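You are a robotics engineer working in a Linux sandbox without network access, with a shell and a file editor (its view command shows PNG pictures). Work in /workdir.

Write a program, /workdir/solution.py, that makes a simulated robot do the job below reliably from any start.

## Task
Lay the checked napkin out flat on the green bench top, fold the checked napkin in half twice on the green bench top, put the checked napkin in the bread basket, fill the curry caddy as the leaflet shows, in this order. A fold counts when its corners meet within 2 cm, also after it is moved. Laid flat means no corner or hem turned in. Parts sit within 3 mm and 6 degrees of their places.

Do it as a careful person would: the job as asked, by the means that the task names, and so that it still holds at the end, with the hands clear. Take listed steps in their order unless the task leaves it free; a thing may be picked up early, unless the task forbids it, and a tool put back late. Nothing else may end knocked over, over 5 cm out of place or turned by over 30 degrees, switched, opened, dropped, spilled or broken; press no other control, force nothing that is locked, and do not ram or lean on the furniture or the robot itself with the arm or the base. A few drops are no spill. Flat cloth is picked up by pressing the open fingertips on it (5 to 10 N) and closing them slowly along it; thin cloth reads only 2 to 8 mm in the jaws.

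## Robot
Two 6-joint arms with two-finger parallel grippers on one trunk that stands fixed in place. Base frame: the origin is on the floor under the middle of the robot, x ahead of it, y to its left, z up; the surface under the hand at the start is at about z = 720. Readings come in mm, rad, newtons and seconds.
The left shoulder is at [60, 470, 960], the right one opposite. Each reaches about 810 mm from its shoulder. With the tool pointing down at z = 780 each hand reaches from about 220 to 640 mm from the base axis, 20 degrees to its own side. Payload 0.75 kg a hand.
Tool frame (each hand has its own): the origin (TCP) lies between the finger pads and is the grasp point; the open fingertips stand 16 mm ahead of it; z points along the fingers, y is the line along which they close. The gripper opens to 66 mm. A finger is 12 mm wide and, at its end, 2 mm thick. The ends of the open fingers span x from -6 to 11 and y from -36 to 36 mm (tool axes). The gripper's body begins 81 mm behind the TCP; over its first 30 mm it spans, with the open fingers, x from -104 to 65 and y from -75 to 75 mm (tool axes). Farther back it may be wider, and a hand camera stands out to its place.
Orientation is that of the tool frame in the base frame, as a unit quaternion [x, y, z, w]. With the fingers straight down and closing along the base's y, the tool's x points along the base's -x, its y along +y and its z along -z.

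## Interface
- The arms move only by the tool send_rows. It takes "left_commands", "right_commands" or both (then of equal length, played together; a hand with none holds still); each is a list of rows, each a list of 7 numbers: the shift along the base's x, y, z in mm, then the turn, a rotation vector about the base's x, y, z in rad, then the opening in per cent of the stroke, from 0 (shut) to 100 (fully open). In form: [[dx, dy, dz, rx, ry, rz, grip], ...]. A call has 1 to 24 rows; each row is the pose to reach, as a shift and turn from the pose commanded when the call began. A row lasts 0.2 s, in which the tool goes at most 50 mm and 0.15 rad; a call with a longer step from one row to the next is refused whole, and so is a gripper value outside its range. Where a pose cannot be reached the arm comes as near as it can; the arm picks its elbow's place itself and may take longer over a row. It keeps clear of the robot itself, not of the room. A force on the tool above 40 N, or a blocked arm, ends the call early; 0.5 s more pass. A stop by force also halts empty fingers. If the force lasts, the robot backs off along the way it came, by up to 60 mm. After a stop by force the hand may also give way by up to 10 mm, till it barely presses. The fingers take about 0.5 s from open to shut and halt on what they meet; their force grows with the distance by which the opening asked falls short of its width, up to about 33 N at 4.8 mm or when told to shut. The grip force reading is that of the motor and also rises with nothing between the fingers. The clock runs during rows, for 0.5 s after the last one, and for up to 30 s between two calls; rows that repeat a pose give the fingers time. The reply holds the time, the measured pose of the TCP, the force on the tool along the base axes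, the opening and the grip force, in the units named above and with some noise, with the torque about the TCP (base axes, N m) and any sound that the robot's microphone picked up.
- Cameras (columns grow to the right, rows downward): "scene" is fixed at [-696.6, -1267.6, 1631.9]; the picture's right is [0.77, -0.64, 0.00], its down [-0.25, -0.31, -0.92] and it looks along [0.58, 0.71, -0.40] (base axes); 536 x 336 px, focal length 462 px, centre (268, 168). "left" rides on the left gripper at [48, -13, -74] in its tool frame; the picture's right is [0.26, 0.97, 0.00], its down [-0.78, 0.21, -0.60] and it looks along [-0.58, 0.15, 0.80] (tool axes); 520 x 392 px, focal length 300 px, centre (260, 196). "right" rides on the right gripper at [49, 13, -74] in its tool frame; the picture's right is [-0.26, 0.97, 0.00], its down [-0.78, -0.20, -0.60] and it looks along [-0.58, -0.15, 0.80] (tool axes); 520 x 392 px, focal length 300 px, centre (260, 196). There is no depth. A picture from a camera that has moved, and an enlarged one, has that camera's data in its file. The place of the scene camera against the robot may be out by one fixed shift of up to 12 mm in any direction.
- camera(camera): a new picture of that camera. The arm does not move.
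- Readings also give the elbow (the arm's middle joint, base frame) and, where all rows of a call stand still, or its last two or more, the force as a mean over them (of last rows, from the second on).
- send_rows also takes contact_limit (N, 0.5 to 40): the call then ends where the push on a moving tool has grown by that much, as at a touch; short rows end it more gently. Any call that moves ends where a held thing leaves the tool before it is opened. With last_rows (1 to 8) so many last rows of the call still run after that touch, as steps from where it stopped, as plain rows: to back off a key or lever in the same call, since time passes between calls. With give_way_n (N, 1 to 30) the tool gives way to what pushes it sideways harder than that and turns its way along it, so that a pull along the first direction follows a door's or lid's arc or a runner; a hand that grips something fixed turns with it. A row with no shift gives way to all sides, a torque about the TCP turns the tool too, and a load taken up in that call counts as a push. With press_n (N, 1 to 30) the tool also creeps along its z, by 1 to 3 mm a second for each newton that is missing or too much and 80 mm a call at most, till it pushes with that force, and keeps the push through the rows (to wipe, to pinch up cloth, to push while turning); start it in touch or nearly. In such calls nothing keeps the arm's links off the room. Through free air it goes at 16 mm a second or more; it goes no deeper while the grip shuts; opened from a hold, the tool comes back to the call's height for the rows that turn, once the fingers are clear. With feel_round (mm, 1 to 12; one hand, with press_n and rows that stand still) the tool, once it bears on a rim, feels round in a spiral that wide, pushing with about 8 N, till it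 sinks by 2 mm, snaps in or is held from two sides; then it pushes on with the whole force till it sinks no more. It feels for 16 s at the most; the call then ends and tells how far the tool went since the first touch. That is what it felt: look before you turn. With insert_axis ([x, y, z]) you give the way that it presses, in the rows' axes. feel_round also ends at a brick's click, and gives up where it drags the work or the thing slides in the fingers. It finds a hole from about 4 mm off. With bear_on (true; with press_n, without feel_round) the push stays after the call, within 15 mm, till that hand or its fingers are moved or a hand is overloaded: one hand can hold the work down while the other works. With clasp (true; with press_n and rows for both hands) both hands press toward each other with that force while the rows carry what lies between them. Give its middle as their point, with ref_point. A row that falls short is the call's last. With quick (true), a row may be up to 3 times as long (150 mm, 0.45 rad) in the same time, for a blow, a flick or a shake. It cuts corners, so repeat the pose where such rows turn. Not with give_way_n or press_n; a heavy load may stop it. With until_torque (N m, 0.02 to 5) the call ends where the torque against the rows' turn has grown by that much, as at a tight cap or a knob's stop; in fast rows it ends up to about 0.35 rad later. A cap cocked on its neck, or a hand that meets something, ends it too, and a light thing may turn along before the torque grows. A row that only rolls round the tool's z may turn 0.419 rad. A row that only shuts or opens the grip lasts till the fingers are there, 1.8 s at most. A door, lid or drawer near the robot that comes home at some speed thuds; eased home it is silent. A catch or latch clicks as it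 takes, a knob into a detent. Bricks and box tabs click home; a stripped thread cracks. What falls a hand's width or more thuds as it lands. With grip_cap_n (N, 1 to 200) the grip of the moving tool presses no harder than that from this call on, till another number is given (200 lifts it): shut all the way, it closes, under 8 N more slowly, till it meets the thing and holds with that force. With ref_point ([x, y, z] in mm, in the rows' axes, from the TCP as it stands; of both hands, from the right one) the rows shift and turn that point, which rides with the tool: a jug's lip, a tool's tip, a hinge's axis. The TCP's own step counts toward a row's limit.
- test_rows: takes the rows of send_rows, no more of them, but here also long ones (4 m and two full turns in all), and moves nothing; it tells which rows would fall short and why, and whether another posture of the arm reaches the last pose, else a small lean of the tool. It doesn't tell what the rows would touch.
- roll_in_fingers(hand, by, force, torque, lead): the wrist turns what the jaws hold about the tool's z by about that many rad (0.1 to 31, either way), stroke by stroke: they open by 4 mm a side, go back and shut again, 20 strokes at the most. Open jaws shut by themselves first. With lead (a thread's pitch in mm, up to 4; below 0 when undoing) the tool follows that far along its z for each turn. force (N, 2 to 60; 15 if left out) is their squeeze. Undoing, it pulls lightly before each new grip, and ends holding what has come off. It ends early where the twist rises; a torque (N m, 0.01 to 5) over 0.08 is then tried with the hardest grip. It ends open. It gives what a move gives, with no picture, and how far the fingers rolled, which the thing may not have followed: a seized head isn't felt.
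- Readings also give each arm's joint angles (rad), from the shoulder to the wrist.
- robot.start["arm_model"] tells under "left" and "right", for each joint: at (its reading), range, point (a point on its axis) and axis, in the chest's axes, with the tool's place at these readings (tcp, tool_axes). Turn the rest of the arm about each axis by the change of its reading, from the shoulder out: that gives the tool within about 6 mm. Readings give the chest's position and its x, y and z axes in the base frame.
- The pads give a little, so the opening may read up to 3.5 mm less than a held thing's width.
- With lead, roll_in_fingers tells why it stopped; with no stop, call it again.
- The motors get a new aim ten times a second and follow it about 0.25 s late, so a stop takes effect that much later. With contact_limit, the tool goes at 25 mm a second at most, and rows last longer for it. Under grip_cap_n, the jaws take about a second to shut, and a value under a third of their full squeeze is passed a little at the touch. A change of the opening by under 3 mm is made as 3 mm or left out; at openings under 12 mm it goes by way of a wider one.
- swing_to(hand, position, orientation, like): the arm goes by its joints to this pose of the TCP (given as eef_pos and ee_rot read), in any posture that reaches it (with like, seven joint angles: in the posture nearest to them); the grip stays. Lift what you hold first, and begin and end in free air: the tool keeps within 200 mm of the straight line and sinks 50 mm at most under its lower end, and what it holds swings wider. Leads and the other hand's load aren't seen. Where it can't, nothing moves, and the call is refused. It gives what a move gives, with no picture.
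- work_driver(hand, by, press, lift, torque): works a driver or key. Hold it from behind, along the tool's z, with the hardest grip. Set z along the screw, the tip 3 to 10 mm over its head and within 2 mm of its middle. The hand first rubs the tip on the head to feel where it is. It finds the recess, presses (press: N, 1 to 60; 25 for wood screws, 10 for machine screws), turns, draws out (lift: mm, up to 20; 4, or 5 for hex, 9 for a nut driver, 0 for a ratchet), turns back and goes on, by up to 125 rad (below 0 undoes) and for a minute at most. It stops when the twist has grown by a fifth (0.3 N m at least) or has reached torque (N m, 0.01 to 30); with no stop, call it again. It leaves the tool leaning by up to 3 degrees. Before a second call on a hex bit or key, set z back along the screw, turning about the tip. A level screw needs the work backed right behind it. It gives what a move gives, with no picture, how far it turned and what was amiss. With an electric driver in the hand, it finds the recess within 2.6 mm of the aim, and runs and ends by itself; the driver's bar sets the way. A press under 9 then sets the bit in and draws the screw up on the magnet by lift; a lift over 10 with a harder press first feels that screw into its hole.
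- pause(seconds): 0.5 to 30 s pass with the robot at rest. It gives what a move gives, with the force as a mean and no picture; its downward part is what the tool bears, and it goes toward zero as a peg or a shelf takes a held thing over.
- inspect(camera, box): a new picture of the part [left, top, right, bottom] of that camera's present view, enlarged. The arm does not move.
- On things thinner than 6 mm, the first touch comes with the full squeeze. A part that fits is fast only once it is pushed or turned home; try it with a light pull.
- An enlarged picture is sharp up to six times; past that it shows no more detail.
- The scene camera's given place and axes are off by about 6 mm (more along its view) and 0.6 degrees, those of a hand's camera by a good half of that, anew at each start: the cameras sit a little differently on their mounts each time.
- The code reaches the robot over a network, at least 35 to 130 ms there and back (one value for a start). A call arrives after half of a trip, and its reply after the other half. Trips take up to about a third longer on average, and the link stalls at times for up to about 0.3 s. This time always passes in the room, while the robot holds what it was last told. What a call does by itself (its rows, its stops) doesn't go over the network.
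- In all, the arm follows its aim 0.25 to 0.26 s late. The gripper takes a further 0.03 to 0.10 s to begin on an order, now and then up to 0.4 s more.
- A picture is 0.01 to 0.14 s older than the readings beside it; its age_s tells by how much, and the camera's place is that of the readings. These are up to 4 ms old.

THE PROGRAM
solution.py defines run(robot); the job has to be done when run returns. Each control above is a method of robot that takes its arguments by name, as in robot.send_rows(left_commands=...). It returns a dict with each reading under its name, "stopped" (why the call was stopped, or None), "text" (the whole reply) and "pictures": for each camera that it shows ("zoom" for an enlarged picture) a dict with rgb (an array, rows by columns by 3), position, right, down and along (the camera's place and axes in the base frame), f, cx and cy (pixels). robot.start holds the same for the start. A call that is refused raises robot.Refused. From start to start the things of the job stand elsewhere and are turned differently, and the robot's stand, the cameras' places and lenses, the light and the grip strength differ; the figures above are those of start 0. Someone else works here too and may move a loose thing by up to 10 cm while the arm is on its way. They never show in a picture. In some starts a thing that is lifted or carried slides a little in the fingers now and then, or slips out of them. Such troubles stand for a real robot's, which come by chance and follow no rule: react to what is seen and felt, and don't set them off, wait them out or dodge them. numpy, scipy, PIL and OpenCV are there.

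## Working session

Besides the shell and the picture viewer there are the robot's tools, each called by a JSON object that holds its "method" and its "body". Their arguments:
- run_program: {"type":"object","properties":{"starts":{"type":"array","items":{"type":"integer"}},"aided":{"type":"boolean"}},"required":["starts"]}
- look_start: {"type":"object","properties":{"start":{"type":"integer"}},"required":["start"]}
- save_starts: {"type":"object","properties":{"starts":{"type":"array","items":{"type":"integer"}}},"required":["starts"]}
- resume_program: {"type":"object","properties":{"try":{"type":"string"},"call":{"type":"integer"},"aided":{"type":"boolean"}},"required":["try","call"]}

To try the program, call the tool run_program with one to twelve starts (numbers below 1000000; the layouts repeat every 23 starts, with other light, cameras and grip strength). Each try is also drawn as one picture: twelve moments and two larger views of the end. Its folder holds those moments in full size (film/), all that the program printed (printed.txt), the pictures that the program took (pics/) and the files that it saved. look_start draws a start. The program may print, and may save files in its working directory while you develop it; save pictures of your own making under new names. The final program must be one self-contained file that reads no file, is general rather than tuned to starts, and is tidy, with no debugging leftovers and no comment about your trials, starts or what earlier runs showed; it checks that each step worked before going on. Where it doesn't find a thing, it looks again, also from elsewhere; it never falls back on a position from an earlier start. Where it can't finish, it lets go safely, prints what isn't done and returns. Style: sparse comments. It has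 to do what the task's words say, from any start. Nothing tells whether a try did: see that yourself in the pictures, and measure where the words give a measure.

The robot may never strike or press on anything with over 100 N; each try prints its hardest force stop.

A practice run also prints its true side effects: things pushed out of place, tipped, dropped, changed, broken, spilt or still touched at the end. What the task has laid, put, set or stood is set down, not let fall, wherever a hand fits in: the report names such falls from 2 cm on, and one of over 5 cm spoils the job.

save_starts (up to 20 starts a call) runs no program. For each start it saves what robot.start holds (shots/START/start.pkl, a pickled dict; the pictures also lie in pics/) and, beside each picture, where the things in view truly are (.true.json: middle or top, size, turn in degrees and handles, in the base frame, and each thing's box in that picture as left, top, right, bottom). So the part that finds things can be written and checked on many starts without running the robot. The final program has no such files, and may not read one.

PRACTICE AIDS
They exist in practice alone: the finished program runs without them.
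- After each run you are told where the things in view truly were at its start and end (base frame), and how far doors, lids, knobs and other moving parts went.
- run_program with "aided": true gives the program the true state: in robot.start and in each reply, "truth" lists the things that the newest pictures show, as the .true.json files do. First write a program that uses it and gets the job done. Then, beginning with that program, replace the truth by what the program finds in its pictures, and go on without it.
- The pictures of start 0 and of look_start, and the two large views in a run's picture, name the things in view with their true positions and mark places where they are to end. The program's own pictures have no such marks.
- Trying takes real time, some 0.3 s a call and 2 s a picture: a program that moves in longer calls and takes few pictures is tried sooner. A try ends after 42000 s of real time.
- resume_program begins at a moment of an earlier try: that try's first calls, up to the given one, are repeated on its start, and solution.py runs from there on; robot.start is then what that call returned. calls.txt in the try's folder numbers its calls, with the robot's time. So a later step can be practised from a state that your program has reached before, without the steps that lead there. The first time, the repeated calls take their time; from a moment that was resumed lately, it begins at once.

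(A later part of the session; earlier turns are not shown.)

```bash
cd /workdir; cat src/e_cloth.py src/g_basket.py src/d_bench.py
```

```text
# ---------------------------------------------------------------- seeing the napkin

FINE = 2.0
GRID = np.dstack(np.meshgrid(np.arange(120, 740, FINE), np.arange(-500, 440, FINE), indexing="ij"))
CHECK = 35.0
PINCH = 60.0
HEM_INSET = 41.0
CORNER_GAP = 12.5


def on_grid(field, xy, outside=0.0):
    return sample(field, (np.asarray(xy)[..., ::-1] - GRID[0, 0, ::-1]) / FINE, outside)


class Cloth:
    """The napkin's outline and weave as seen from above; earlier views count first."""

    def __init__(self, views, bench, height=2.0, least=0.06):
        cover, self.dye = np.zeros((2, *GRID.shape[:2]), np.float32)
        self.unseen = np.ones(GRID.shape[:2], bool)
        for v in views:
            uv = v.pixels(GRID, height)
            new = self.unseen & (sample(v.free, uv) > 0.99)
            cover[new] = sample(v.mask("napkin"), uv)[new]
            self.dye[new] = 1 - np.exp(-sample(v.a, uv)[new])
            self.unseen &= ~new
        mask = (cover > 0.5) & (on_map(bench.to_leaflet, GRID) > 6) & (bench.to_caddy(GRID) > 4)
        mask &= GRID[..., 0] > bench.front - 8
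        for key in set(LOOSE) & set(bench.parts):
            for xy in (bench.parts[key], views[0].onto(views[0].pixels(bench.parts[key], ROUND[key[0]][1]), height)):
                mask &= np.linalg.norm(GRID - xy, axis=2) > 27
        mask = cv2.morphologyEx(mask.astype(np.uint8), cv2.MORPH_CLOSE, disc(3))
        self.mask = ndimage.binary_fill_holes(largest(opened(mask, 3), self.dye > 0.55))
        self.points = GRID[self.mask]
        self.area = len(self.points) * FINE ** 2 / NAPKIN ** 2
        self.found = self.area > least
        if not self.found:
            return
        self.middle = self.points.mean(0)
        self.depth = FINE * (ndimage.distance_transform_edt(self.mask) - ndimage.distance_transform_edt(~self.mask))
        line = max(cv2.findContours(self.mask.astype(np.uint8), cv2.RETR_EXTERNAL, cv2.CHAIN_APPROX_NONE)[0], key=len)
        self.outline = GRID[line[:, 0, 1], line[:, 0, 0]]
        hidden = on_grid(cv2.dilate((self.unseen & (GRID[..., 0] > bench.front + 8)).astype(np.uint8), disc(5)), self.outline) > 0
        self.hidden = self.outline[hidden].mean(0) if hidden.sum() > 3 else None

    def distance(self, xy):
        return -on_grid(self.depth, xy, -999.0)

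    def hem_likeness(self, edge, inward):
        """How much the weave inside each edge point looks like flat cloth that ends in a hem there."""
        deep, along = [g.ravel() for g in np.meshgrid(np.arange(3, 72, 3.0), np.arange(-18, 19, 3.0))]
        across = inward[:, ::-1] * vec(-1, 1)
        xy = edge[:, None] + deep[:, None] * inward[:, None] + along[:, None] * across[:, None]
        dye = on_grid(self.dye, xy)
        dye -= dye.mean(1, keepdims=True)
        rows, columns = [dye @ np.exp(2j * math.pi * u / CHECK) / len(u) for u in (deep, along)]
        flat = np.clip(4 * abs(rows) * abs(columns) / (dye.var(1) + 1e-6) / 0.8, 0, 1)
        # a hem runs along the middle of a stripe
        return flat, flat * np.cos(np.angle(rows)) ** 4

    def holds(self):
        """Places to pinch just inside the outline: edge point, inward direction, flatness and hem likeness."""
        line = ndimage.gaussian_filter1d(self.outline, 1.0, axis=0, mode="wrap")
        along = np.roll(line, -7, 0) - np.roll(line, 7, 0)
        inward = along[:, ::-1] * vec(-1, 1) / (np.linalg.norm(along, axis=1, keepdims=True) + 1e-9)
        inward *= np.sign((self.distance(line - 5 * inward) - self.distance(line + 5 * inward)).sum())
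        edge, inward = (line - inward * FINE / 2)[::2], inward[::2]
        tips = [edge + inward * (HEM_INSET + k * PINCH / 2) for k in (-1, 0, 1)]
        fits = (self.distance(tips[0]) < -7) & (self.distance(tips[1]) < -14) & (self.distance(tips[2]) < -12)
        edge, inward = edge[fits], inward[fits]
        return (edge, inward, *self.hem_likeness(edge, inward))

    def weave_shift(self, view, xy, facing):
        """How far the checks round xy lie, in a close picture, from where they were seen from above."""
        axes = rz(facing)[:2, :2]
        local = np.dstack(np.meshgrid(*[np.arange(-44, 45, 2.0)] * 2)).reshape(-1, 2)
        points = xy + local @ axes.T
        uv = view.pixels(points, 2)
        keep = (sample(view.free, uv) > 0.99) & (self.distance(points) < -8)
        if keep.sum() < 250:
            return np.zeros(2)
        phase = local[keep] * 2 * math.pi / CHECK
        dyes = np.c_[1 - np.exp(-sample(view.a, uv)), on_grid(self.dye, points)][keep]
        fit = np.linalg.lstsq(np.c_[np.cos(phase), np.sin(phase), np.ones(len(phase))], dyes, rcond=None)[0]
        waves = fit[:2] + 1j * fit[2:4]
        return axes @ np.angle(waves[:, 0] / waves[:, 1]) * CHECK / (2 * math.pi)

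    def box(self):
        """Corners of the smallest rectangle round the napkin."""
        (x, y), (a, b), turn = cv2.minAreaRect(self.outline.astype(np.float32))
        return cv2.boxPoints(((x, y), (a + FINE, b + FINE), turn)).astype(float)

    def sides(self):
        box = self.box()
        return sorted([box[1] - box[0], box[2] - box[1]], key=norm)

    def turn(self):
        return angle(self.sides()[1])

    def reach(self, start, ahead):
        """How far the cloth goes on from a point on it."""
        steps = np.arange(0, 250.0)
        return float(np.argmax(self.distance(start + np.outer(steps, ahead)) > 0))

    def corner(self, near, inward):
        """Where the edges meet that run from near there along the rows of `inward`, and how far off the cloth stays."""
        local = (self.outline - near) @ inward.T
        local = local[(local < 80).all(1)]
        if not len(local):
            return None
        xy = near + (local.min(0) - FINE / 2) @ inward
        return xy, float(self.distance(xy))

    def corners(self):
        box = self.box()
        found = [self.corner(box[i], np.array([unit(box[i - k] - box[i]) for k in (1, 3)])) for i in range(4)]
        return np.array([c[0] if c else xy for c, xy in zip(found, box)])

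    def lengths(self):
        corners = self.corners()
        return np.sort(np.linalg.norm(corners - np.roll(corners, 1, 0), axis=1))

    def bite(self):
        """How deep the worst gap in a corner or an edge is."""
        corners = self.corners()
        return float(self.distance(np.linspace(corners, np.roll(corners, 1, 0), 40)).max())

    def is_flat(self):
        return self.area > 0.95 and self.lengths()[0] > NAPKIN - 12 and self.bite() < CORNER_GAP

    def is_folded(self, length):
        """Whether the layers lie on each other as a rectangle that long and half a napkin wide."""
        wide, long = map(norm, self.sides())
        return bool(NAPKIN / 2 - 22 < wide < NAPKIN / 2 + 22 and length - 22 < long < length + 26
                    and (self.distance(self.box()) < 24).all())


# ---------------------------------------------------------------- the basket

BASKET_WALL = 108.0


class Basket:
    """Finds the basket and slides it with the right hand, to make room for the napkin."""

    def __init__(self, rig, bench):
        self.rig, self.bench = rig, bench

    def find(self):
        rig, last = self.rig, self.bench.basket
        rig.rise(HANDS, 125)
        edges = []
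        for shift in ((0, 0), (0, -110), (0, 110), (100, 0), (-100, 0)):
            rig.swing({"right": viewpoint("right", last[:2] + shift, 430)})
            view = rig.look("right")
            edges.append((view, basket_edge(view)))
            pose = fit_basket(edges)
            if pose is not None:
                self.bench.basket = np.r_[pose[:2], last[2] + wrap(pose[2] - last[2], math.pi / 2)]
                return self.bench.basket
        raise Failed("the basket was not found")

    def wall_grip(self, start, goal, cloth):
        """A function from the basket's pose to the hand's, for the handiest place on its wall."""
        def grip(side, along, flip, lean):
            def pose(at, height):
                out = heading(at[2] + side)
                xy = at[:2] + out * BASKET_WALL + perp(out) * along
                return above(xy, height), tool(at[2] + side + flip, lean)
            return pose

        options = []
        for side, along, flip, lean in itertools.product(
                np.arange(4) * math.pi / 2, (0, -45, 45), (math.pi / 2, -math.pi / 2), (0, 0.25, -0.25)):
            pose = grip(side, along, flip, lean)
            ends = [pose(at, z) for at in (start, goal) for z in (12, 100)]
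            turn = max(abs(joints_at("right", *p)[5]) for p in ends)
            if turn < 2.2 and all(can_reach("right", *p) and self.bench.headroom("right", *p) > 10 for p in ends):
                room = min(float(cloth.distance(ends[0][0][:2])), 45)
                options.append((room - 0.15 * abs(along) - 30 * abs(lean) - 3 * turn, len(options), pose))
        if not options:
            raise Failed("the basket is out of reach")
        return max(options)[2]

    def slide(self, goal, cloth):
        rig = self.rig
        for _ in range(4):
            start = self.bench.basket
            pose = self.wall_grip(start, goal, cloth)
            rig.swing({"right": (*pose(start, 100), 50)})
            rig.go("right", pose(start, 48))
            if rig.go("right", pose(start, 25), pose(start, 13), step=12):
                rig.set_grip({"right": 0}, grip_cap_n=15)
                if rig.opening("right") > 2:
                    rig.go("right", *[pose(start + (goal - start) * t, 15) for t in (0.25, 0.5, 0.75, 1, 1)], step=20)
                rig.set_grip({"right": 30})
            miss = goal - self.find()
            if norm(miss[:2]) < 15 and abs(miss[2]) < 0.14:
                return
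        raise Failed("the basket could not be slid to its place")

    def stand(self, cloth, least, most):
        """Stands the basket square, right of the work place, with its middle between these two y."""
        x, y, yaw = self.find()
        goal = vec(np.clip(x, 385, 430), np.clip(y, least, max(least, most)), yaw - wrap(yaw, math.pi / 2))
        if norm(goal[:2] - (x, y)) > 20 or abs(goal[2] - yaw) > 0.16:
            self.slide(goal, cloth)

    def make_room(self, cloth):
        self.stand(cloth, self.bench.right_end + BASKET / 2 + 10, self.bench.work[1] - NAPKIN / 2 - 50 - BASKET / 2)


# ---------------------------------------------------------------- the bench and what stands on it

CELL = 4.0
MAP = np.dstack(np.meshgrid(np.arange(120, 820, CELL), np.arange(-640, 820, CELL), indexing="ij"))
LOOSE = [(kind, colour) for kind in ("pot", "lid") for colour in COLOURS]
CADDY_HALF = (110.0, 38.0)
NAPKIN = 330.0
# where both hands can work close together: the middle of the napkin folded once, and the second fold
HALF_PLACE, QUARTER_PLACE = vec(390, 55, 0.45), vec(420, 35, -0.6)


def disc(cells):
    return cv2.getStructuringElement(cv2.MORPH_ELLIPSE, (cells, cells))


def opened(mask, cells):
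    return cv2.morphologyEx(mask.astype(np.uint8), cv2.MORPH_OPEN, disc(cells)) > 0


def largest(mask, weight=None):
    count, label = cv2.connectedComponents(mask.astype(np.uint8), connectivity=4)
    size = np.bincount(label.ravel(), (mask if weight is None else mask & weight).ravel(), count)
    return (label == size.argmax()) & mask


def filled_hull(mask):
    out = np.zeros(mask.shape, np.uint8)
    if mask.any():
        cv2.fillConvexPoly(out, cv2.convexHull(np.argwhere(mask)[:, ::-1].astype(np.int32)), 1)
    return out > 0


def distance_to(mask):
    return CELL * (ndimage.distance_transform_edt(~mask) - ndimage.distance_transform_edt(mask))


def on_map(field, xy):
    return sample(field, (np.asarray(xy)[..., 1::-1] - MAP[0, 0, ::-1]) / CELL, 999.0)


class Bench:
    """The bench top as a map, with the places of the things on it."""

    def __init__(self, views, parts, basket):
        self.parts, self.basket = parts, basket
        free = np.zeros(MAP.shape[:2], bool)
        for v in views:
            uv = v.pixels(MAP)
            seen = (sample(v.free, uv) > 0.99) & (np.linalg.norm(MAP - v.p[:2], axis=2) < 1.3 * (v.p[2] - BENCH))
            free |= seen & (sample(v.mask("bench"), uv) > 0.9)
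        top = filled_hull(largest(opened(free, 5)))
        self.front = float(np.median(MAP[top.argmax(0), 0, 0][top.any(0)])) + 8
        self.to_wall = distance_to(~top[len(top) // 2][None].repeat(len(top), 0))
        self.right_end = float(MAP[0, (self.to_wall[0] > 0).argmax(), 1])
        known = self.to_parts(MAP) < 12
        known |= self.to_caddy(MAP) < 12
        known |= box_distance(MAP, basket, BASKET / 2) < 15
        holes = opened(top & ~free & ~known, 7)
        # the leaflet is the large thing at the back
        back = largest(holes, MAP[..., 0] > 700)
        self.to_leaflet = distance_to(filled_hull(back & (MAP[..., 0] > 560)))
        self.work = self.work_place()
        self.cloth = None

    def note(self, view):
        """Takes over the places of the pots and lids in a picture, and tells which they are."""
        found = {}
        for key, (xy, *_) in find_parts(view).items():
            raised = view.onto(view.pixels(xy, ROUND[key[0]][1]), SEATED[key[0]])
            if key in LOOSE and on_map(self.to_leaflet, xy) > 0:
                found[key] = raised if self.to_caddy(raised) < -8 else xy
        self.parts.update(found)
        return found

    def note_caddy(self, view):
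        """Follows the caddy, with what stands in it, to where the picture shows its board."""
        last = self.caddy()
        wood = opened(sample(view.mask("wood"), view.pixels(MAP, 12)) > 0.5, 2) & (self.to_leaflet > 5)
        board = largest(cv2.dilate(wood.astype(np.uint8), disc(5)) > 0, wood & (self.to_caddy(MAP) < 110)) & wood
        if board.sum() < 150:
            return False
        centre, size, turn = cv2.minAreaRect(MAP[board].astype(np.float32))
        if abs(max(size) - 2 * CADDY_HALF[0]) > 20 or abs(min(size) - 2 * CADDY_HALF[1]) > 15:
            return False
        turn = wrap(math.radians(turn + 90 * (size[1] > size[0])) - last[2], math.pi)
        self.parts.update({k: centre + rz(turn)[:2, :2] @ (xy - last[:2])
                           for k, xy in self.parts.items() if self.to_caddy(xy) < 0})
        return True

    def caddy(self):
        rings = np.array([self.parts["ring", c] for c in COLOURS])
        return np.r_[rings.mean(0), angle(rings[2] - rings[0])]

    def to_caddy(self, xy):
        return box_distance(xy, self.caddy(), CADDY_HALF)

    def to_work(self, xy):
        """How far xy is from where the napkin will lie, open or folded."""
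        return np.minimum(box_distance(xy, np.r_[self.work, 0], NAPKIN / 2),
                          box_distance(xy, HALF_PLACE, (NAPKIN / 4, NAPKIN / 2)) + 12)

    def to_parts(self, xy, but=None):
        others = [self.parts[k] for k in LOOSE if k in self.parts and k != but] + [vec(9999, 0)]
        return np.linalg.norm(np.asarray(xy)[..., None, :] - np.array(others), axis=-1).min(-1) - 25

    def headroom(self, h, tip, r):
        """How far the hand and forearm stay from the walls and the leaflet, which slopes back."""
        balls = hand_balls(h, tip, r)
        height = balls[:, 2] - BENCH - balls[:, 3] / 2
        leaflet = on_map(self.to_leaflet, balls[:, :2] - np.outer(np.minimum(0.33 * height, 80), (1, 0)))
        return float((np.minimum(np.maximum(leaflet, height - 260), on_map(self.to_wall, balls)) - balls[:, 3]).min())

    def work_place(self):
        """Where the open napkin has most room, near the middle between the arms."""
        rim = np.array([p for u in np.linspace(-1, 1, 17) for p in ((u, 1), (1, u))]) * NAPKIN / 2
        places = [vec(x, y) for x in np.arange(395, 460, 5.0) for y in np.arange(-60, 70, 5.0)]
        return max(places, key=lambda c: min(self.to_caddy(c + rim).min(), 40)
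                   + min(on_map(self.to_leaflet, c + rim).min(), 18)
                   + 3 * min(c[0] - NAPKIN / 2 - self.front, 4) - 0.1 * abs(c[1] - max(20, self.right_end + 450)) - 0.1 * c[0])
```

```bash
cd /workdir; cat src/c_rig.py
```

```text
# ---------------------------------------------------------------- moving the hands

STROKE = 66.0
DOWN = {"insert_axis": [0, 0, -1]}
STAND_FRONT, STAND_TOP = 172.0, 885.0
HOME = {"left": (vec(340, 380, 900), tool(-0.4), STROKE), "right": (vec(340, -360, 900), tool(0.4), STROKE)}
# how far each joint trails its aim through friction
TRAIL = np.radians([0.33, 0.38, 0.25, 0.3, 0.2, 0.2])
STIFFNESS = vec(218, 218, 218, 115, 115, 115)


class Rig:
    """Moves the fingertips to true poses. A pose is (tip, rotation); openings are in mm."""

    def __init__(self, robot):
        self.robot = robot
        self.read = robot.start
        self.arms = {h: Arm(h) for h in HANDS}
        self.grip = {h: self.opening(h) for h in HANDS}
        self.way = {h: np.zeros(6) for h in HANDS}
        self.braced = {h: np.zeros(6) for h in HANDS}
        self.tint = {h: None for h in HANDS}

    def joints(self, h):
        r = Rotation.from_quat(self.read[h + "_ee_rot"]).as_matrix()
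        return ik(h, np.asarray(self.read[h + "_eef_pos"], float), r)

    def pose(self, h):
        p, r = self.arms[h].true(self.joints(h))
        return p + TIP * r[:, 2], r

    def opening(self, h):
        return self.read[h + "_opening"]

    def time(self):
        return self.read["time_s"]

    def look(self, h, box=None):
        reply = self.robot.camera(camera=h) if box is None else self.robot.inspect(camera=h, box=box)
        view = View(self.arms[h], next(iter(reply["pictures"].values())), self.tint[h])
        if box is None:
            self.tint[h] = view.tint
        return view

    def send(self, rows, **options):
        self.read = self.robot.send_rows(**{h + "_commands": r for h, r in rows.items()}, **options)
        for h, r in rows.items():
            self.grip[h] = r[-1][6] * STROKE / 100
        return not self.read["stopped"] and "out of reach" not in self.read["text"]

    def set_grip(self, openings, rows=1, **options):
        """Opens or shuts the hands in place, evenly over so many rows."""
        return self.send({h: [[0.0] * 6 + [float(g)] for g in np.linspace(self.grip[h], to, rows + 1)[1:] * 100 / STROKE]
                          for h, to in openings.items()}, **options)

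    def follow(self, paths, **options):
        """Plays a list of (tip, rotation, opening) for each hand, one a row."""
        pace = 3.0 if options.get("quick") else 1.0
        while any(paths.values()):
            # a call's rows are turns from its first pose, so they must stay under half a turn
            count = min(next((i for i, p in enumerate(path[:24]) if norm(rotvec(p[1] @ path[0][1].T)) > 2.4), 24)
                        for path in paths.values())
            rows = {}
            for h, path in paths.items():
                q = self.joints(h)
                start = chain(h, q + TRAIL * self.way[h])
                rows[h] = []
                last = np.zeros(6)
                for tip, r, opening in path[:count]:
                    to = self.arms[h].reading_for(tip, r)
                    self.way[h] = np.clip(self.way[h] + (to - q) / 0.001, -1, 1)
                    q = to
                    aim = chain(h, q + TRAIL * self.way[h])
                    step = np.r_[aim[2] - start[2], rotvec(aim[5] @ start[5].T)] - last
                    last = last + step / max(1.0, norm(step[:3]) / 49.5 / pace, norm(step[3:]) / 0.148 / pace)
                    rows[h].append([*map(float, last), float(np.clip(opening * 100 / STROKE, 0, 100))])
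            if not self.send(rows, **options):
                return False
            paths = {h: path[count:] for h, path in paths.items()}
        return True

    def swing(self, goals, quick=True):
        """Takes the hands through free air by their joints, easing in and out."""
        ends = {h: (joints_at(h, *self.pose(h)), joints_at(h, *g[:2])) for h, g in goals.items()}
        share = np.linspace(0, 1, 9)
        speed = 0.0
        for h, (a, b) in ends.items():
            poses = [chain(h, a + (b - a) * t) for t in share]
            speed = max(speed, *[8 * max(norm(p[2] - q[2]) / 44, norm(rotvec(p[5] @ q[5].T)) / 0.13)
                                 for p, q in zip(poses, poses[1:])])
        steps = np.r_[0.5, np.ones(int(speed / (2.4 if quick else 1.0))), 0.5, 0.15]
        share = np.cumsum(steps) / steps.sum()
        paths = {h: [(*pose_at(h, a + (b - a) * t), (*goals[h], self.grip[h])[2]) for t in share]
                 for h, (a, b) in ends.items()}
        return self.follow(paths, quick=True)

    def move(self, goals, step=44.0, turn=0.13, **options):
        """Takes each hand through its list of poses; a third item is the opening to reach."""
        paths = {h: [] for h in goals}
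        at = {h: (*self.pose(h), self.grip[h]) for h in goals}
        for leg in zip(*goals.values()):
            to = {h: (*g, at[h][2])[:3] for h, g in zip(goals, leg)}
            spin = {h: rotvec(to[h][1] @ at[h][1].T) for h in goals}
            count = math.ceil(max(max((norm(to[h][0] - at[h][0] - TIP * (to[h][1] - at[h][1])[:, 2])) / step,
                                      norm(spin[h]) / turn, 0.1) for h in goals))
            for h in goals:
                (p0, r0, g0), (p1, _, g1) = at[h], to[h]
                paths[h] += [(p0 + (p1 - p0) * t, rot(spin[h] * t) @ r0, g0 + (g1 - g0) * t)
                             for t in np.arange(1, count + 1) / count]
            at = to
        return self.follow(paths, **options)

    def go(self, h, *poses, **options):
        return self.move({h: poses}, **options)

    def settle(self, h, tip, r, within):
        """Goes to a pose and corrects what the soft joints leave over."""
        for _ in range(3):
            if not self.go(h, (tip, r)):
                return False
            if norm(self.pose(h)[0] - tip) < within:
                break
        return True

    def glide(self, h, tip, r, heights):
        """Comes down to a pose at a slant, in ever shorter steps, so that no joint has to turn back."""
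        slant = rz(bearing(h, tip)) @ vec(-0.35, 0.3, 1)
        for height in heights:
            self.go(h, (tip + height * slant, r))

    def touch(self, hands, force, rows=6):
        """Lowers the fingertips till they press with that force."""
        self.set_grip({h: self.grip[h] for h in hands}, rows, press_n=force, **DOWN)

    def press(self, hands, force):
        """Presses straight down on both fingertips; the aim is turned against the way the soft joints give."""
        rows = {}
        for h in hands:
            q = self.joints(h)
            now = chain(h, q)
            lever = vec(*[chain(h, q + step)[2][2] - now[2][2] for step in np.eye(6) * 0.001])
            aim = chain(h, q - force * lever / STIFFNESS)
            self.braced[h] = brace = np.r_[aim[2] - now[2], rotvec(aim[5] @ now[5].T)]
            rows[h] = [[*(brace * t * vec(1, 1, 0, 1, 1, 1)), self.grip[h] * 100 / STROKE] for t in (0, 0.15, 0.4, 0.6, 0.8, 1)]
        self.send(rows, press_n=force, **DOWN)

    def ease(self, hands, steps, **options):
        """Ends a press by steps of (share of it taken back, rise, opening)."""
        before = {h: self.joints(h) for h in hands}
        done = self.send({h: [[*(vec(0, 0, rise, 0, 0, 0) - self.braced[h] * t), opening * 100 / STROKE]
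                              for t, rise, opening in steps] for h in hands}, **options)
        for h in hands:
            self.way[h] = np.clip((self.joints(h) - before[h]) / 0.001, -1, 1)
            self.braced[h] = np.zeros(6)
        return done

    def lift(self, hands, height):
        self.ease(hands, [(t, height * up, self.grip[hands[0]]) for t, up in ((0.6, 0), (1, 0.2), (1, 0.6), (1, 1))])

    def let_go(self):
        """Lowers what the hands still hold till it bears on something, and opens them."""
        holding = [h for h in HANDS if self.grip[h] < 10 and self.opening(h) > 0.7]
        if holding:
            self.move({h: [(above(p, min(p[2] - BENCH, 90)), r)] for h in holding for p, r in [self.pose(h)]}, step=30)
            self.touch(holding, 3, 24)
        self.set_grip({h: STROKE for h in HANDS})

    def home(self, hands=HANDS):
        self.rise(HANDS, 125)
        self.part()
        away = {h: HOME[h] for h in hands if norm(self.pose(h)[0] - HOME[h][0]) > 30}
        if away:
            self.swing(away)

    def part(self):
        """Takes the hands away from each other, so that they can swing freely."""
        poses = {h: self.pose(h) for h in HANDS}
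        if hands_apart(*poses.values()) < 60:
            self.move({h: [(p + 70 * unit(shoulder(h) - p), r)] for h, (p, r) in poses.items()})

    def rise(self, hands, height):
        poses = {h: self.pose(h) for h in hands}
        low = {h: [(above(p, height), r)] for h, (p, r) in poses.items() if p[2] < BENCH + height - 25}
        if low:
            self.move(low)


# balls that cover a hand: place from the fingertips in tool axes, and radius
BALLS = np.array([[x, y, -120, 30] for x in (-76, -20, 37) for y in (-47, 0, 47)]
                 + [[3, y, z, 22] for y in (-18, 18) for z in (-30, -70)] + [[0, 0, -170, 55], [0, 0, -220, 55]], float)


def joints_at(h, tip, r):
    return ik(h, tip - TIP * r[:, 2], r)


def pose_at(h, q):
    c = chain(h, q)
    return c[2] + TIP * c[5][:, 2], c[5]


def hand_balls(h, tip, r):
    elbow, wrist = chain(h, joints_at(h, tip, r))[:2]
    forearm = [[*(wrist + (elbow - wrist) * t), 45] for t in (0.25, 0.5, 0.75, 1)]
    return np.vstack([np.c_[tip + BALLS[:, :3] @ r.T, BALLS[:, 3]], forearm])


def hands_apart(left, right):
    a, b = hand_balls("left", *left[:2]), hand_balls("right", *right[:2])
    return float((np.linalg.norm(a[:, None, :3] - b[:, :3], axis=2) - a[:, 3:] - b[:, 3]).min())


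def can_reach(h, tip, r, spare=0.0):
    """Whether the joints allow the pose and the hand stays off the robot's own stand."""
    balls = tip + BALLS[:, :3] @ r.T
    off_stand = np.maximum(balls[:, 0] - STAND_FRONT, balls[:, 2] - STAND_TOP) > BALLS[:, 3]
    return bool(off_stand.all()) and reachable(h, tip - TIP * r[:, 2], r, spare)


def viewpoint(h, xy, height, yaws=None, elbow=0.0):
    """A pose from which the camera sees xy between the fingers, as nearly from above as it can."""
    shift, turn = nominal_mount(h)
    ray = turn @ unit(vec(0.07 * SIDE[h], 0, 1))
    toward = bearing(h, xy)
    for back in np.arange(0, 1.3, 0.08):
        eye = above(xy - heading(toward) * back * height, height)
        for yaw in toward - SIDE[h] * vec(0.6, 1.2, 1.8) if yaws is None else yaws:
            axis = np.cross(tool(yaw) @ ray, unit(above(xy) - eye))
            r = rot(unit(axis) * math.asin(norm(axis))) @ tool(yaw)
            tip = eye - r @ shift + TIP * r[:, 2]
            if can_reach(h, tip, r) and joints_at(h, tip, r)[2] > elbow:
                return tip, r, STROKE
    raise Failed("a place on the bench is out of the cameras' reach")
```

```bash
cd /workdir; for s in 21 1 9 7 ; do echo "== $s"; grep -nE "PAIRS|tilts|second_fold|first_fold|NAP up|NAP hang" runs/044_start$s/log.txt | cut -c1-210 | tail -n 22; done
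```

```text
== 21
44:NAP hang #106 [[381, 158, 80], [430, -119, 112], [413, -114, 279], [411, 203, 327]] 0.14 top 357.0 sides [283, 167, 320, 252] diag 338 387
60:NAP up #130 [[302, 165, 21], [345, -156, 17], [571, -134, 1], [580, 193, 1]] 0.83 top 51.0 sides [323, 227, 327, 280] diag 402 421
63:NAP hang #134 [[317, 183, 321], [328, -150, 317], [324, -158, 70], [325, 167, 52]] 0.07 top 351.0 sides [333, 247, 325, 269] diag 423 413
79:NAP up #158 [[253, 185, 1], [265, -151, 1], [545, -101, 15], [488, 216, 12]] 0.8 top 43.0 sides [336, 284, 322, 237] diag 408 429
82:NAP hang #162 [[419, 181, 45], [413, -149, 53], [428, -148, 321], [430, 183, 317]] 0.06 top 352.0 sides [330, 268, 331, 272] diag 429 424
98:NAP up #186 [[277, 188, 1], [277, -147, 1], [565, -151, 1], [566, 184, 1]] 0.89 top 43.0 sides [335, 288, 335, 289] diag 444 439
100:NAP hang #190 [[424, 187, 36], [417, -146, 37], [418, -150, 39], [425, 185, 37]] 0.06 top 204.0 sides [333, 4, 335, 2] diag 337 331
103:PAIRS landed [353 189   2] d[ 3 -3 -1] 4 | [ 352 -145    2] d[ 5 -5 -1] 7 | D [4, 7, 331, 334, 336, 339]
105:PAIRS toppled [354 190   2] d[ 2 -3 -1] 4 | [ 354 -144    2] d[ 5 -5 -1] 7 | D [3, 7, 331, 334, 336, 339]
106: first_fold #174-198 t=265 (Cloth(1.03)) -> None
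115: second_fold #202-209 t=281 (Cloth(0.52)) -> None
125:NAP up #225 [[267, 146, 2], [403, -107, 2], [404, -110, 1], [269, 144, 1]] 0.43 top 48.0 sides [287, 3, 287, 3] diag 290 284
126:PAIRS flung [247  35   1] d[2 9 0] 9 | [272  42   0] d[-13   8   1] 15 | D [9, 11, 15, 19, 23, 25]
127:     tilts -0.80 -0.82
130:PAIRS landed [245  51   2] d[ 4 10 -1] 11 | [269  51   0] d[-12  10   1] 16 | D [8, 10, 15, 15, 22, 24]
132:PAIRS toppled [246  49   3] d[ 2 12 -2] 12 | [269  51   0] d[-12  10   1] 16 | D [9, 12, 15, 16, 23, 23]
133: second_fold #214-237 t=320 (Cloth(0.52)) -> None
152:PAIRS scooped [306 141   3] d[12  6 -2] 14 | [321 124   0] d[ 1 15  1] 15 | D [8, 13, 15, 16, 22, 23]
153:PAIRS peeled [306 139   1] d[11  6  0] 13 | [321 123   1] d[ 1 15  0] 15 | D [8, 12, 15, 16, 21, 22]
154:PAIRS relaid [307 121   3] d[ 14 -12  -2] 19 | [323 123   1] d[-5  5  0] 7 | D [7, 13, 14, 16, 18, 19]
156:PAIRS toppled [ 326 -226    7] d[ 4  0 -1] 4 | [ 338 -229    5] d[-3  1  0] 3 | D [3, 4, 5, 8, 9, 12]
161:PAIRS end [ 326 -226    7] d[ 4  0 -1] 4 | [ 338 -229    5] d[-3  1  0] 3 | D [3, 4, 5, 8, 9, 12]
== 1
120:NAP hang #215 [[326, -65, 327], [345, -80, 77], [326, 19, 22], [316, 4, 227]] 0.08 top 362.0 sides [251, 114, 205, 121] diag 316 174
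134:NAP up #237 [[239, -36, 1], [572, -47, 5], [604, 50, 1], [353, -3, 1]] 0.46 top 47.0 sides [333, 102, 256, 118] diag 374 223
137:NAP hang #241 [[354, -161, 243], [340, 157, 195], [332, 221, 283], [335, -88, 164]] 0.11 top 356.0 sides [321, 109, 331, 109] diag 384 247
151:NAP up #262 [[354, -154, 14], [421, 162, 1], [364, 225, 1], [380, -51, 1]] 0.42 top 45.0 sides [323, 84, 276, 107] diag 379 216
154:NAP hang #266 [[423, -152, 319], [423, 177, 301], [409, 199, 68], [404, -121, 54]] 0.07 top 350.0 sides [329, 234, 320, 267] diag 431 387
170:NAP up #293 [[572, -149, 1], [583, 180, 6], [295, 198, 4], [283, -132, 1]] 0.87 top 41.0 sides [329, 288, 330, 289] diag 444 432
172:NAP hang #296 [[425, -142, 38], [447, 189, 37], [437, 195, 35], [424, -135, 42]] 0.07 top 206.0 sides [331, 11, 330, 8] diag 337 324
175:PAIRS landed [ 350 -152    1] d[2 7 1] 7 | [347 182   1] d[0 5 3] 6 | D [5, 7, 327, 332, 334, 339]
177:PAIRS toppled [ 350 -152    1] d[2 7 1] 7 | [348 182   1] d[-1  5  3] 6 | D [5, 7, 327, 332, 334, 339]
178: first_fold #281-304 t=414 (Cloth(1.02)) -> None
187: second_fold #308-315 t=430 (Cloth(0.52)) -> None
197:NAP up #331 [[376, -118, 1], [262, 147, 1], [260, 151, 4], [377, -112, 2]] 0.45 top 49.0 sides [288, 5, 287, 6] diag 292 283
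198:PAIRS flung [240  51   1] d[0 1 0] 1 | [241  38   7] d[14  0 -6] 15 | D [1, 14, 15, 15, 19, 20]
199:     tilts -0.80 -0.82
202:PAIRS landed [246  66   1] d[2 2 1] 3 | [247  54   6] d[14 -3 -5] 15 | D [3, 13, 14, 15, 21, 21]
204:PAIRS toppled [245  66   1] d[3 2 1] 4 | [246  54   6] d[15 -3 -5] 16 | D [3, 13, 14, 16, 21, 21]
205: second_fold #320-343 t=470 (Cloth(0.52)) -> None
222:PAIRS scooped [337 131   1] d[ 3 -2  1] 4 | [328 122   6] d[  5 -12  -5] 14 | D [3, 13, 13, 14, 20, 21]
223:PAIRS peeled [336 127   1] d[ 4 -2  1] 5 | [328 113   1] d[ 5 -8  0] 9 | D [4, 9, 16, 17, 21, 22]
224:PAIRS relaid [338 109   1] d[ 4 -2  1] 5 | [330  99   5] d[  5 -11  -4] 13 | D [4, 12, 13, 14, 20, 21]
226:PAIRS toppled [ 345 -253    6] d[ 4 -3 -1] 5 | [ 351 -254    7] d[-2  3  3] 5 | D [3, 4, 5, 6, 6, 7]
231:PAIRS end [ 345 -253    6] d[ 4 -3 -1] 5 | [ 351 -254    7] d[-2  3  3] 5 | D [3, 4, 5, 6, 6, 7]
== 9
140:NAP hang #250 [[404, -130, 52], [419, -151, 326], [419, 188, 324], [404, 192, 73]] 0.09 top 351.0 sides [275, 339, 251, 322] diag 418 426
156:NAP up #274 [[292, -162, 14], [574, -155, 4], [556, 169, 11], [285, 167, 28]] 0.83 top 50.0 sides [282, 324, 271, 329] diag 423 433
158:NAP hang #277 [[323, -145, 318], [313, -139, 51], [331, 186, 69], [314, 179, 332]] 0.11 top 354.0 sides [267, 325, 263, 324] diag 414 424
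174:NAP up #301 [[263, -151, 1], [480, -188, 14], [536, 136, 13], [267, 177, 13]] 0.79 top 41.0 sides [220, 328, 272, 328] diag 396 422
177:NAP hang #305 [[416, -156, 63], [422, -163, 336], [425, 171, 325], [412, 170, 72]] 0.09 top 363.0 sides [273, 334, 253, 326] diag 419 425
193:NAP up #329 [[267, -157, 1], [544, -164, 5], [556, 168, 8], [278, 172, 12]] 0.86 top 46.0 sides [277, 332, 278, 329] diag 434 428
195:NAP hang #333 [[405, -160, 40], [412, -166, 58], [424, 167, 42], [407, 170, 41]] 0.09 top 207.0 sides [20, 333, 17, 330] diag 327 336
198:PAIRS landed [ 338 -151    1] d[21 -8  0] 22 | [350 175   1] d[-3  3 12] 13 | D [12, 22, 326, 329, 334, 337]
200:PAIRS toppled [ 339 -151    1] d[21 -8  0] 22 | [351 174   1] d[-3  4 12] 13 | D [13, 22, 325, 329, 333, 337]
201: first_fold #317-341 t=475 (Cloth(1.02)) -> None
210: second_fold #345-352 t=492 (Cloth(0.53)) -> None
220:NAP up #368 [[350, -111, 1], [371, -112, 1], [258, 137, 1], [258, 133, 13]] 0.44 top 51.0 sides [21, 273, 12, 261] diag 264 270
221:PAIRS flung [236  30   1] d[ 0  6 13] 14 | [236  64   3] d[ -7 -12  -5] 15 | D [14, 14, 23, 23, 30, 34]
222:     tilts -0.80 -0.82
225:PAIRS landed [240  38   1] d[ 5  7 13] 16 | [244  72   4] d[ -6 -10  -4] 12 | D [12, 15, 23, 24, 28, 34]
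227:PAIRS toppled [240  38   1] d[ 4  7 13] 15 | [243  72   4] d[ -5 -10  -4] 12 | D [11, 15, 22, 24, 28, 34]
228: second_fold #357-380 t=531 (Cloth(0.53)) -> None
255:PAIRS scooped [352 120   1] d[ 8  1 13] 15 | [383 136   3] d[-11  -1  -2] 11 | D [11, 15, 22, 25, 29, 34]
256:PAIRS peeled [350 124   1] d[ 7  2 12] 14 | [382 139   2] d[-12   0  -1] 12 | D [12, 14, 21, 25, 30, 35]
257:PAIRS relaid [352 104   2] d[10 -3 12] 16 | [384 119   4] d[-10  -2  -3] 11 | D [10, 15, 23, 25, 30, 35]
259:PAIRS toppled [ 334 -266    5] d[12 -1 13] 18 | [ 367 -251    8] d[-7 -2 -3] 8 | D [7, 17, 23, 28, 29, 36]
264:PAIRS end [ 334 -266    5] d[12 -1 13] 18 | [ 367 -251    8] d[-7 -2 -3] 8 | D [7, 17, 23, 28, 29, 36]
== 7
135:NAP up #244 [[265, 117, 1], [538, 130, 1], [553, -200, 1], [276, -213, 30]] 0.83 top 46.0 sides [273, 330, 278, 331] diag 428 432
138:NAP hang #248 [[317, 119, 300], [330, 116, 60], [313, -207, 58], [305, -214, 320]] 0.06 top 344.0 sides [240, 323, 262, 333] diag 406 420
154:NAP up #272 [[261, 111, 1], [526, 109, 1], [529, -225, 1], [244, -221, 1]] 0.84 top 49.0 sides [265, 334, 285, 332] diag 429 434
156:NAP hang #276 [[382, 113, 50], [411, 107, 59], [399, -211, 36], [392, -220, 33]] 0.1 top 207.0 sides [30, 319, 11, 333] diag 324 328
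159:PAIRS landed [354 127   1] d[32  9  0] 33 | [ 354 -197    1] d[-8 -9  0] 12 | D [12, 33, 324, 333, 334, 344]
161:PAIRS toppled [354 127   1] d[32  9  0] 33 | [ 354 -197    1] d[-8 -9  1] 12 | D [12, 33, 324, 333, 334, 344]
162: first_fold #260-284 t=381 (Cloth(1.00)) -> None
171: second_fold #288-295 t=397 (Cloth(0.53)) -> None
181:NAP up #311 [[245, 103, 1], [266, 147, 1], [392, -105, 1], [388, -114, 2]] 0.45 top 48.0 sides [48, 281, 9, 259] diag 254 288
182:PAIRS flung [245  20   1] d[-1 38  0] 38 | [239  65   3] d[ 1  3 -1] 3 | D [3, 8, 10, 38, 45, 48]
183:     tilts -0.81 -0.79
186:PAIRS landed [250  25   1] d[ 0 33  0] 33 | [255  80   4] d[ -7 -12  -2] 14 | D [10, 14, 22, 33, 43, 55]
188:PAIRS toppled [250  25   1] d[-1 34  0] 34 | [255  80   4] d[ -7 -11  -2] 13 | D [10, 13, 22, 34, 44, 55]
189: second_fold #300-323 t=441 (Cloth(0.53)) -> None
198:NAP up #337 [[277, 2, 1], [268, 61, 5], [259, 49, 1], [259, 43, 1]] 0.23 top 47.0 sides [59, 15, 6, 44] diag 50 20
201:NAP hang #341 [[395, -138, 250], [394, -93, 215], [408, -114, 210], [412, -131, 209]] 0.08 top 357.0 sides [57, 25, 17, 44] diag 48 42
217:NAP up #364 [[488, -148, 17], [400, -95, 1], [426, -139, 2], [421, -142, 1]] 0.21 top 45.0 sides [103, 51, 5, 69] diag 64 51
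220:NAP hang #368 [[314, -147, 336], [292, -59, 275], [341, -172, 129], [335, -169, 94]] 0.07 top 365.0 sides [109, 191, 35, 243] diag 210 216
234:NAP up #389 [[251, -118, 1], [223, -36, 1], [494, -186, 1], [535, -163, 1]] 0.39 top 58.0 sides [86, 309, 47, 287] diag 252 336
237:NAP hang #393 [[424, 63, 197], [448, 85, 223], [408, -204, 224], [396, -229, 256]] 0.13 top 358.0 sides [41, 291, 42, 299] diag 268 319
251:NAP up #414 [[425, 34, 10], [426, 74, 2], [486, -223, 1], [506, -224, 18]] 0.32 top 59.0 sides [40, 303, 26, 270] diag 264 308
254:NAP hang #418 [[313, 94, 319], [298, -49, 109], [305, -209, 282], [318, -210, 321]] 0.15 top 366.0 sides [254, 235, 41, 304] diag 305 266
```

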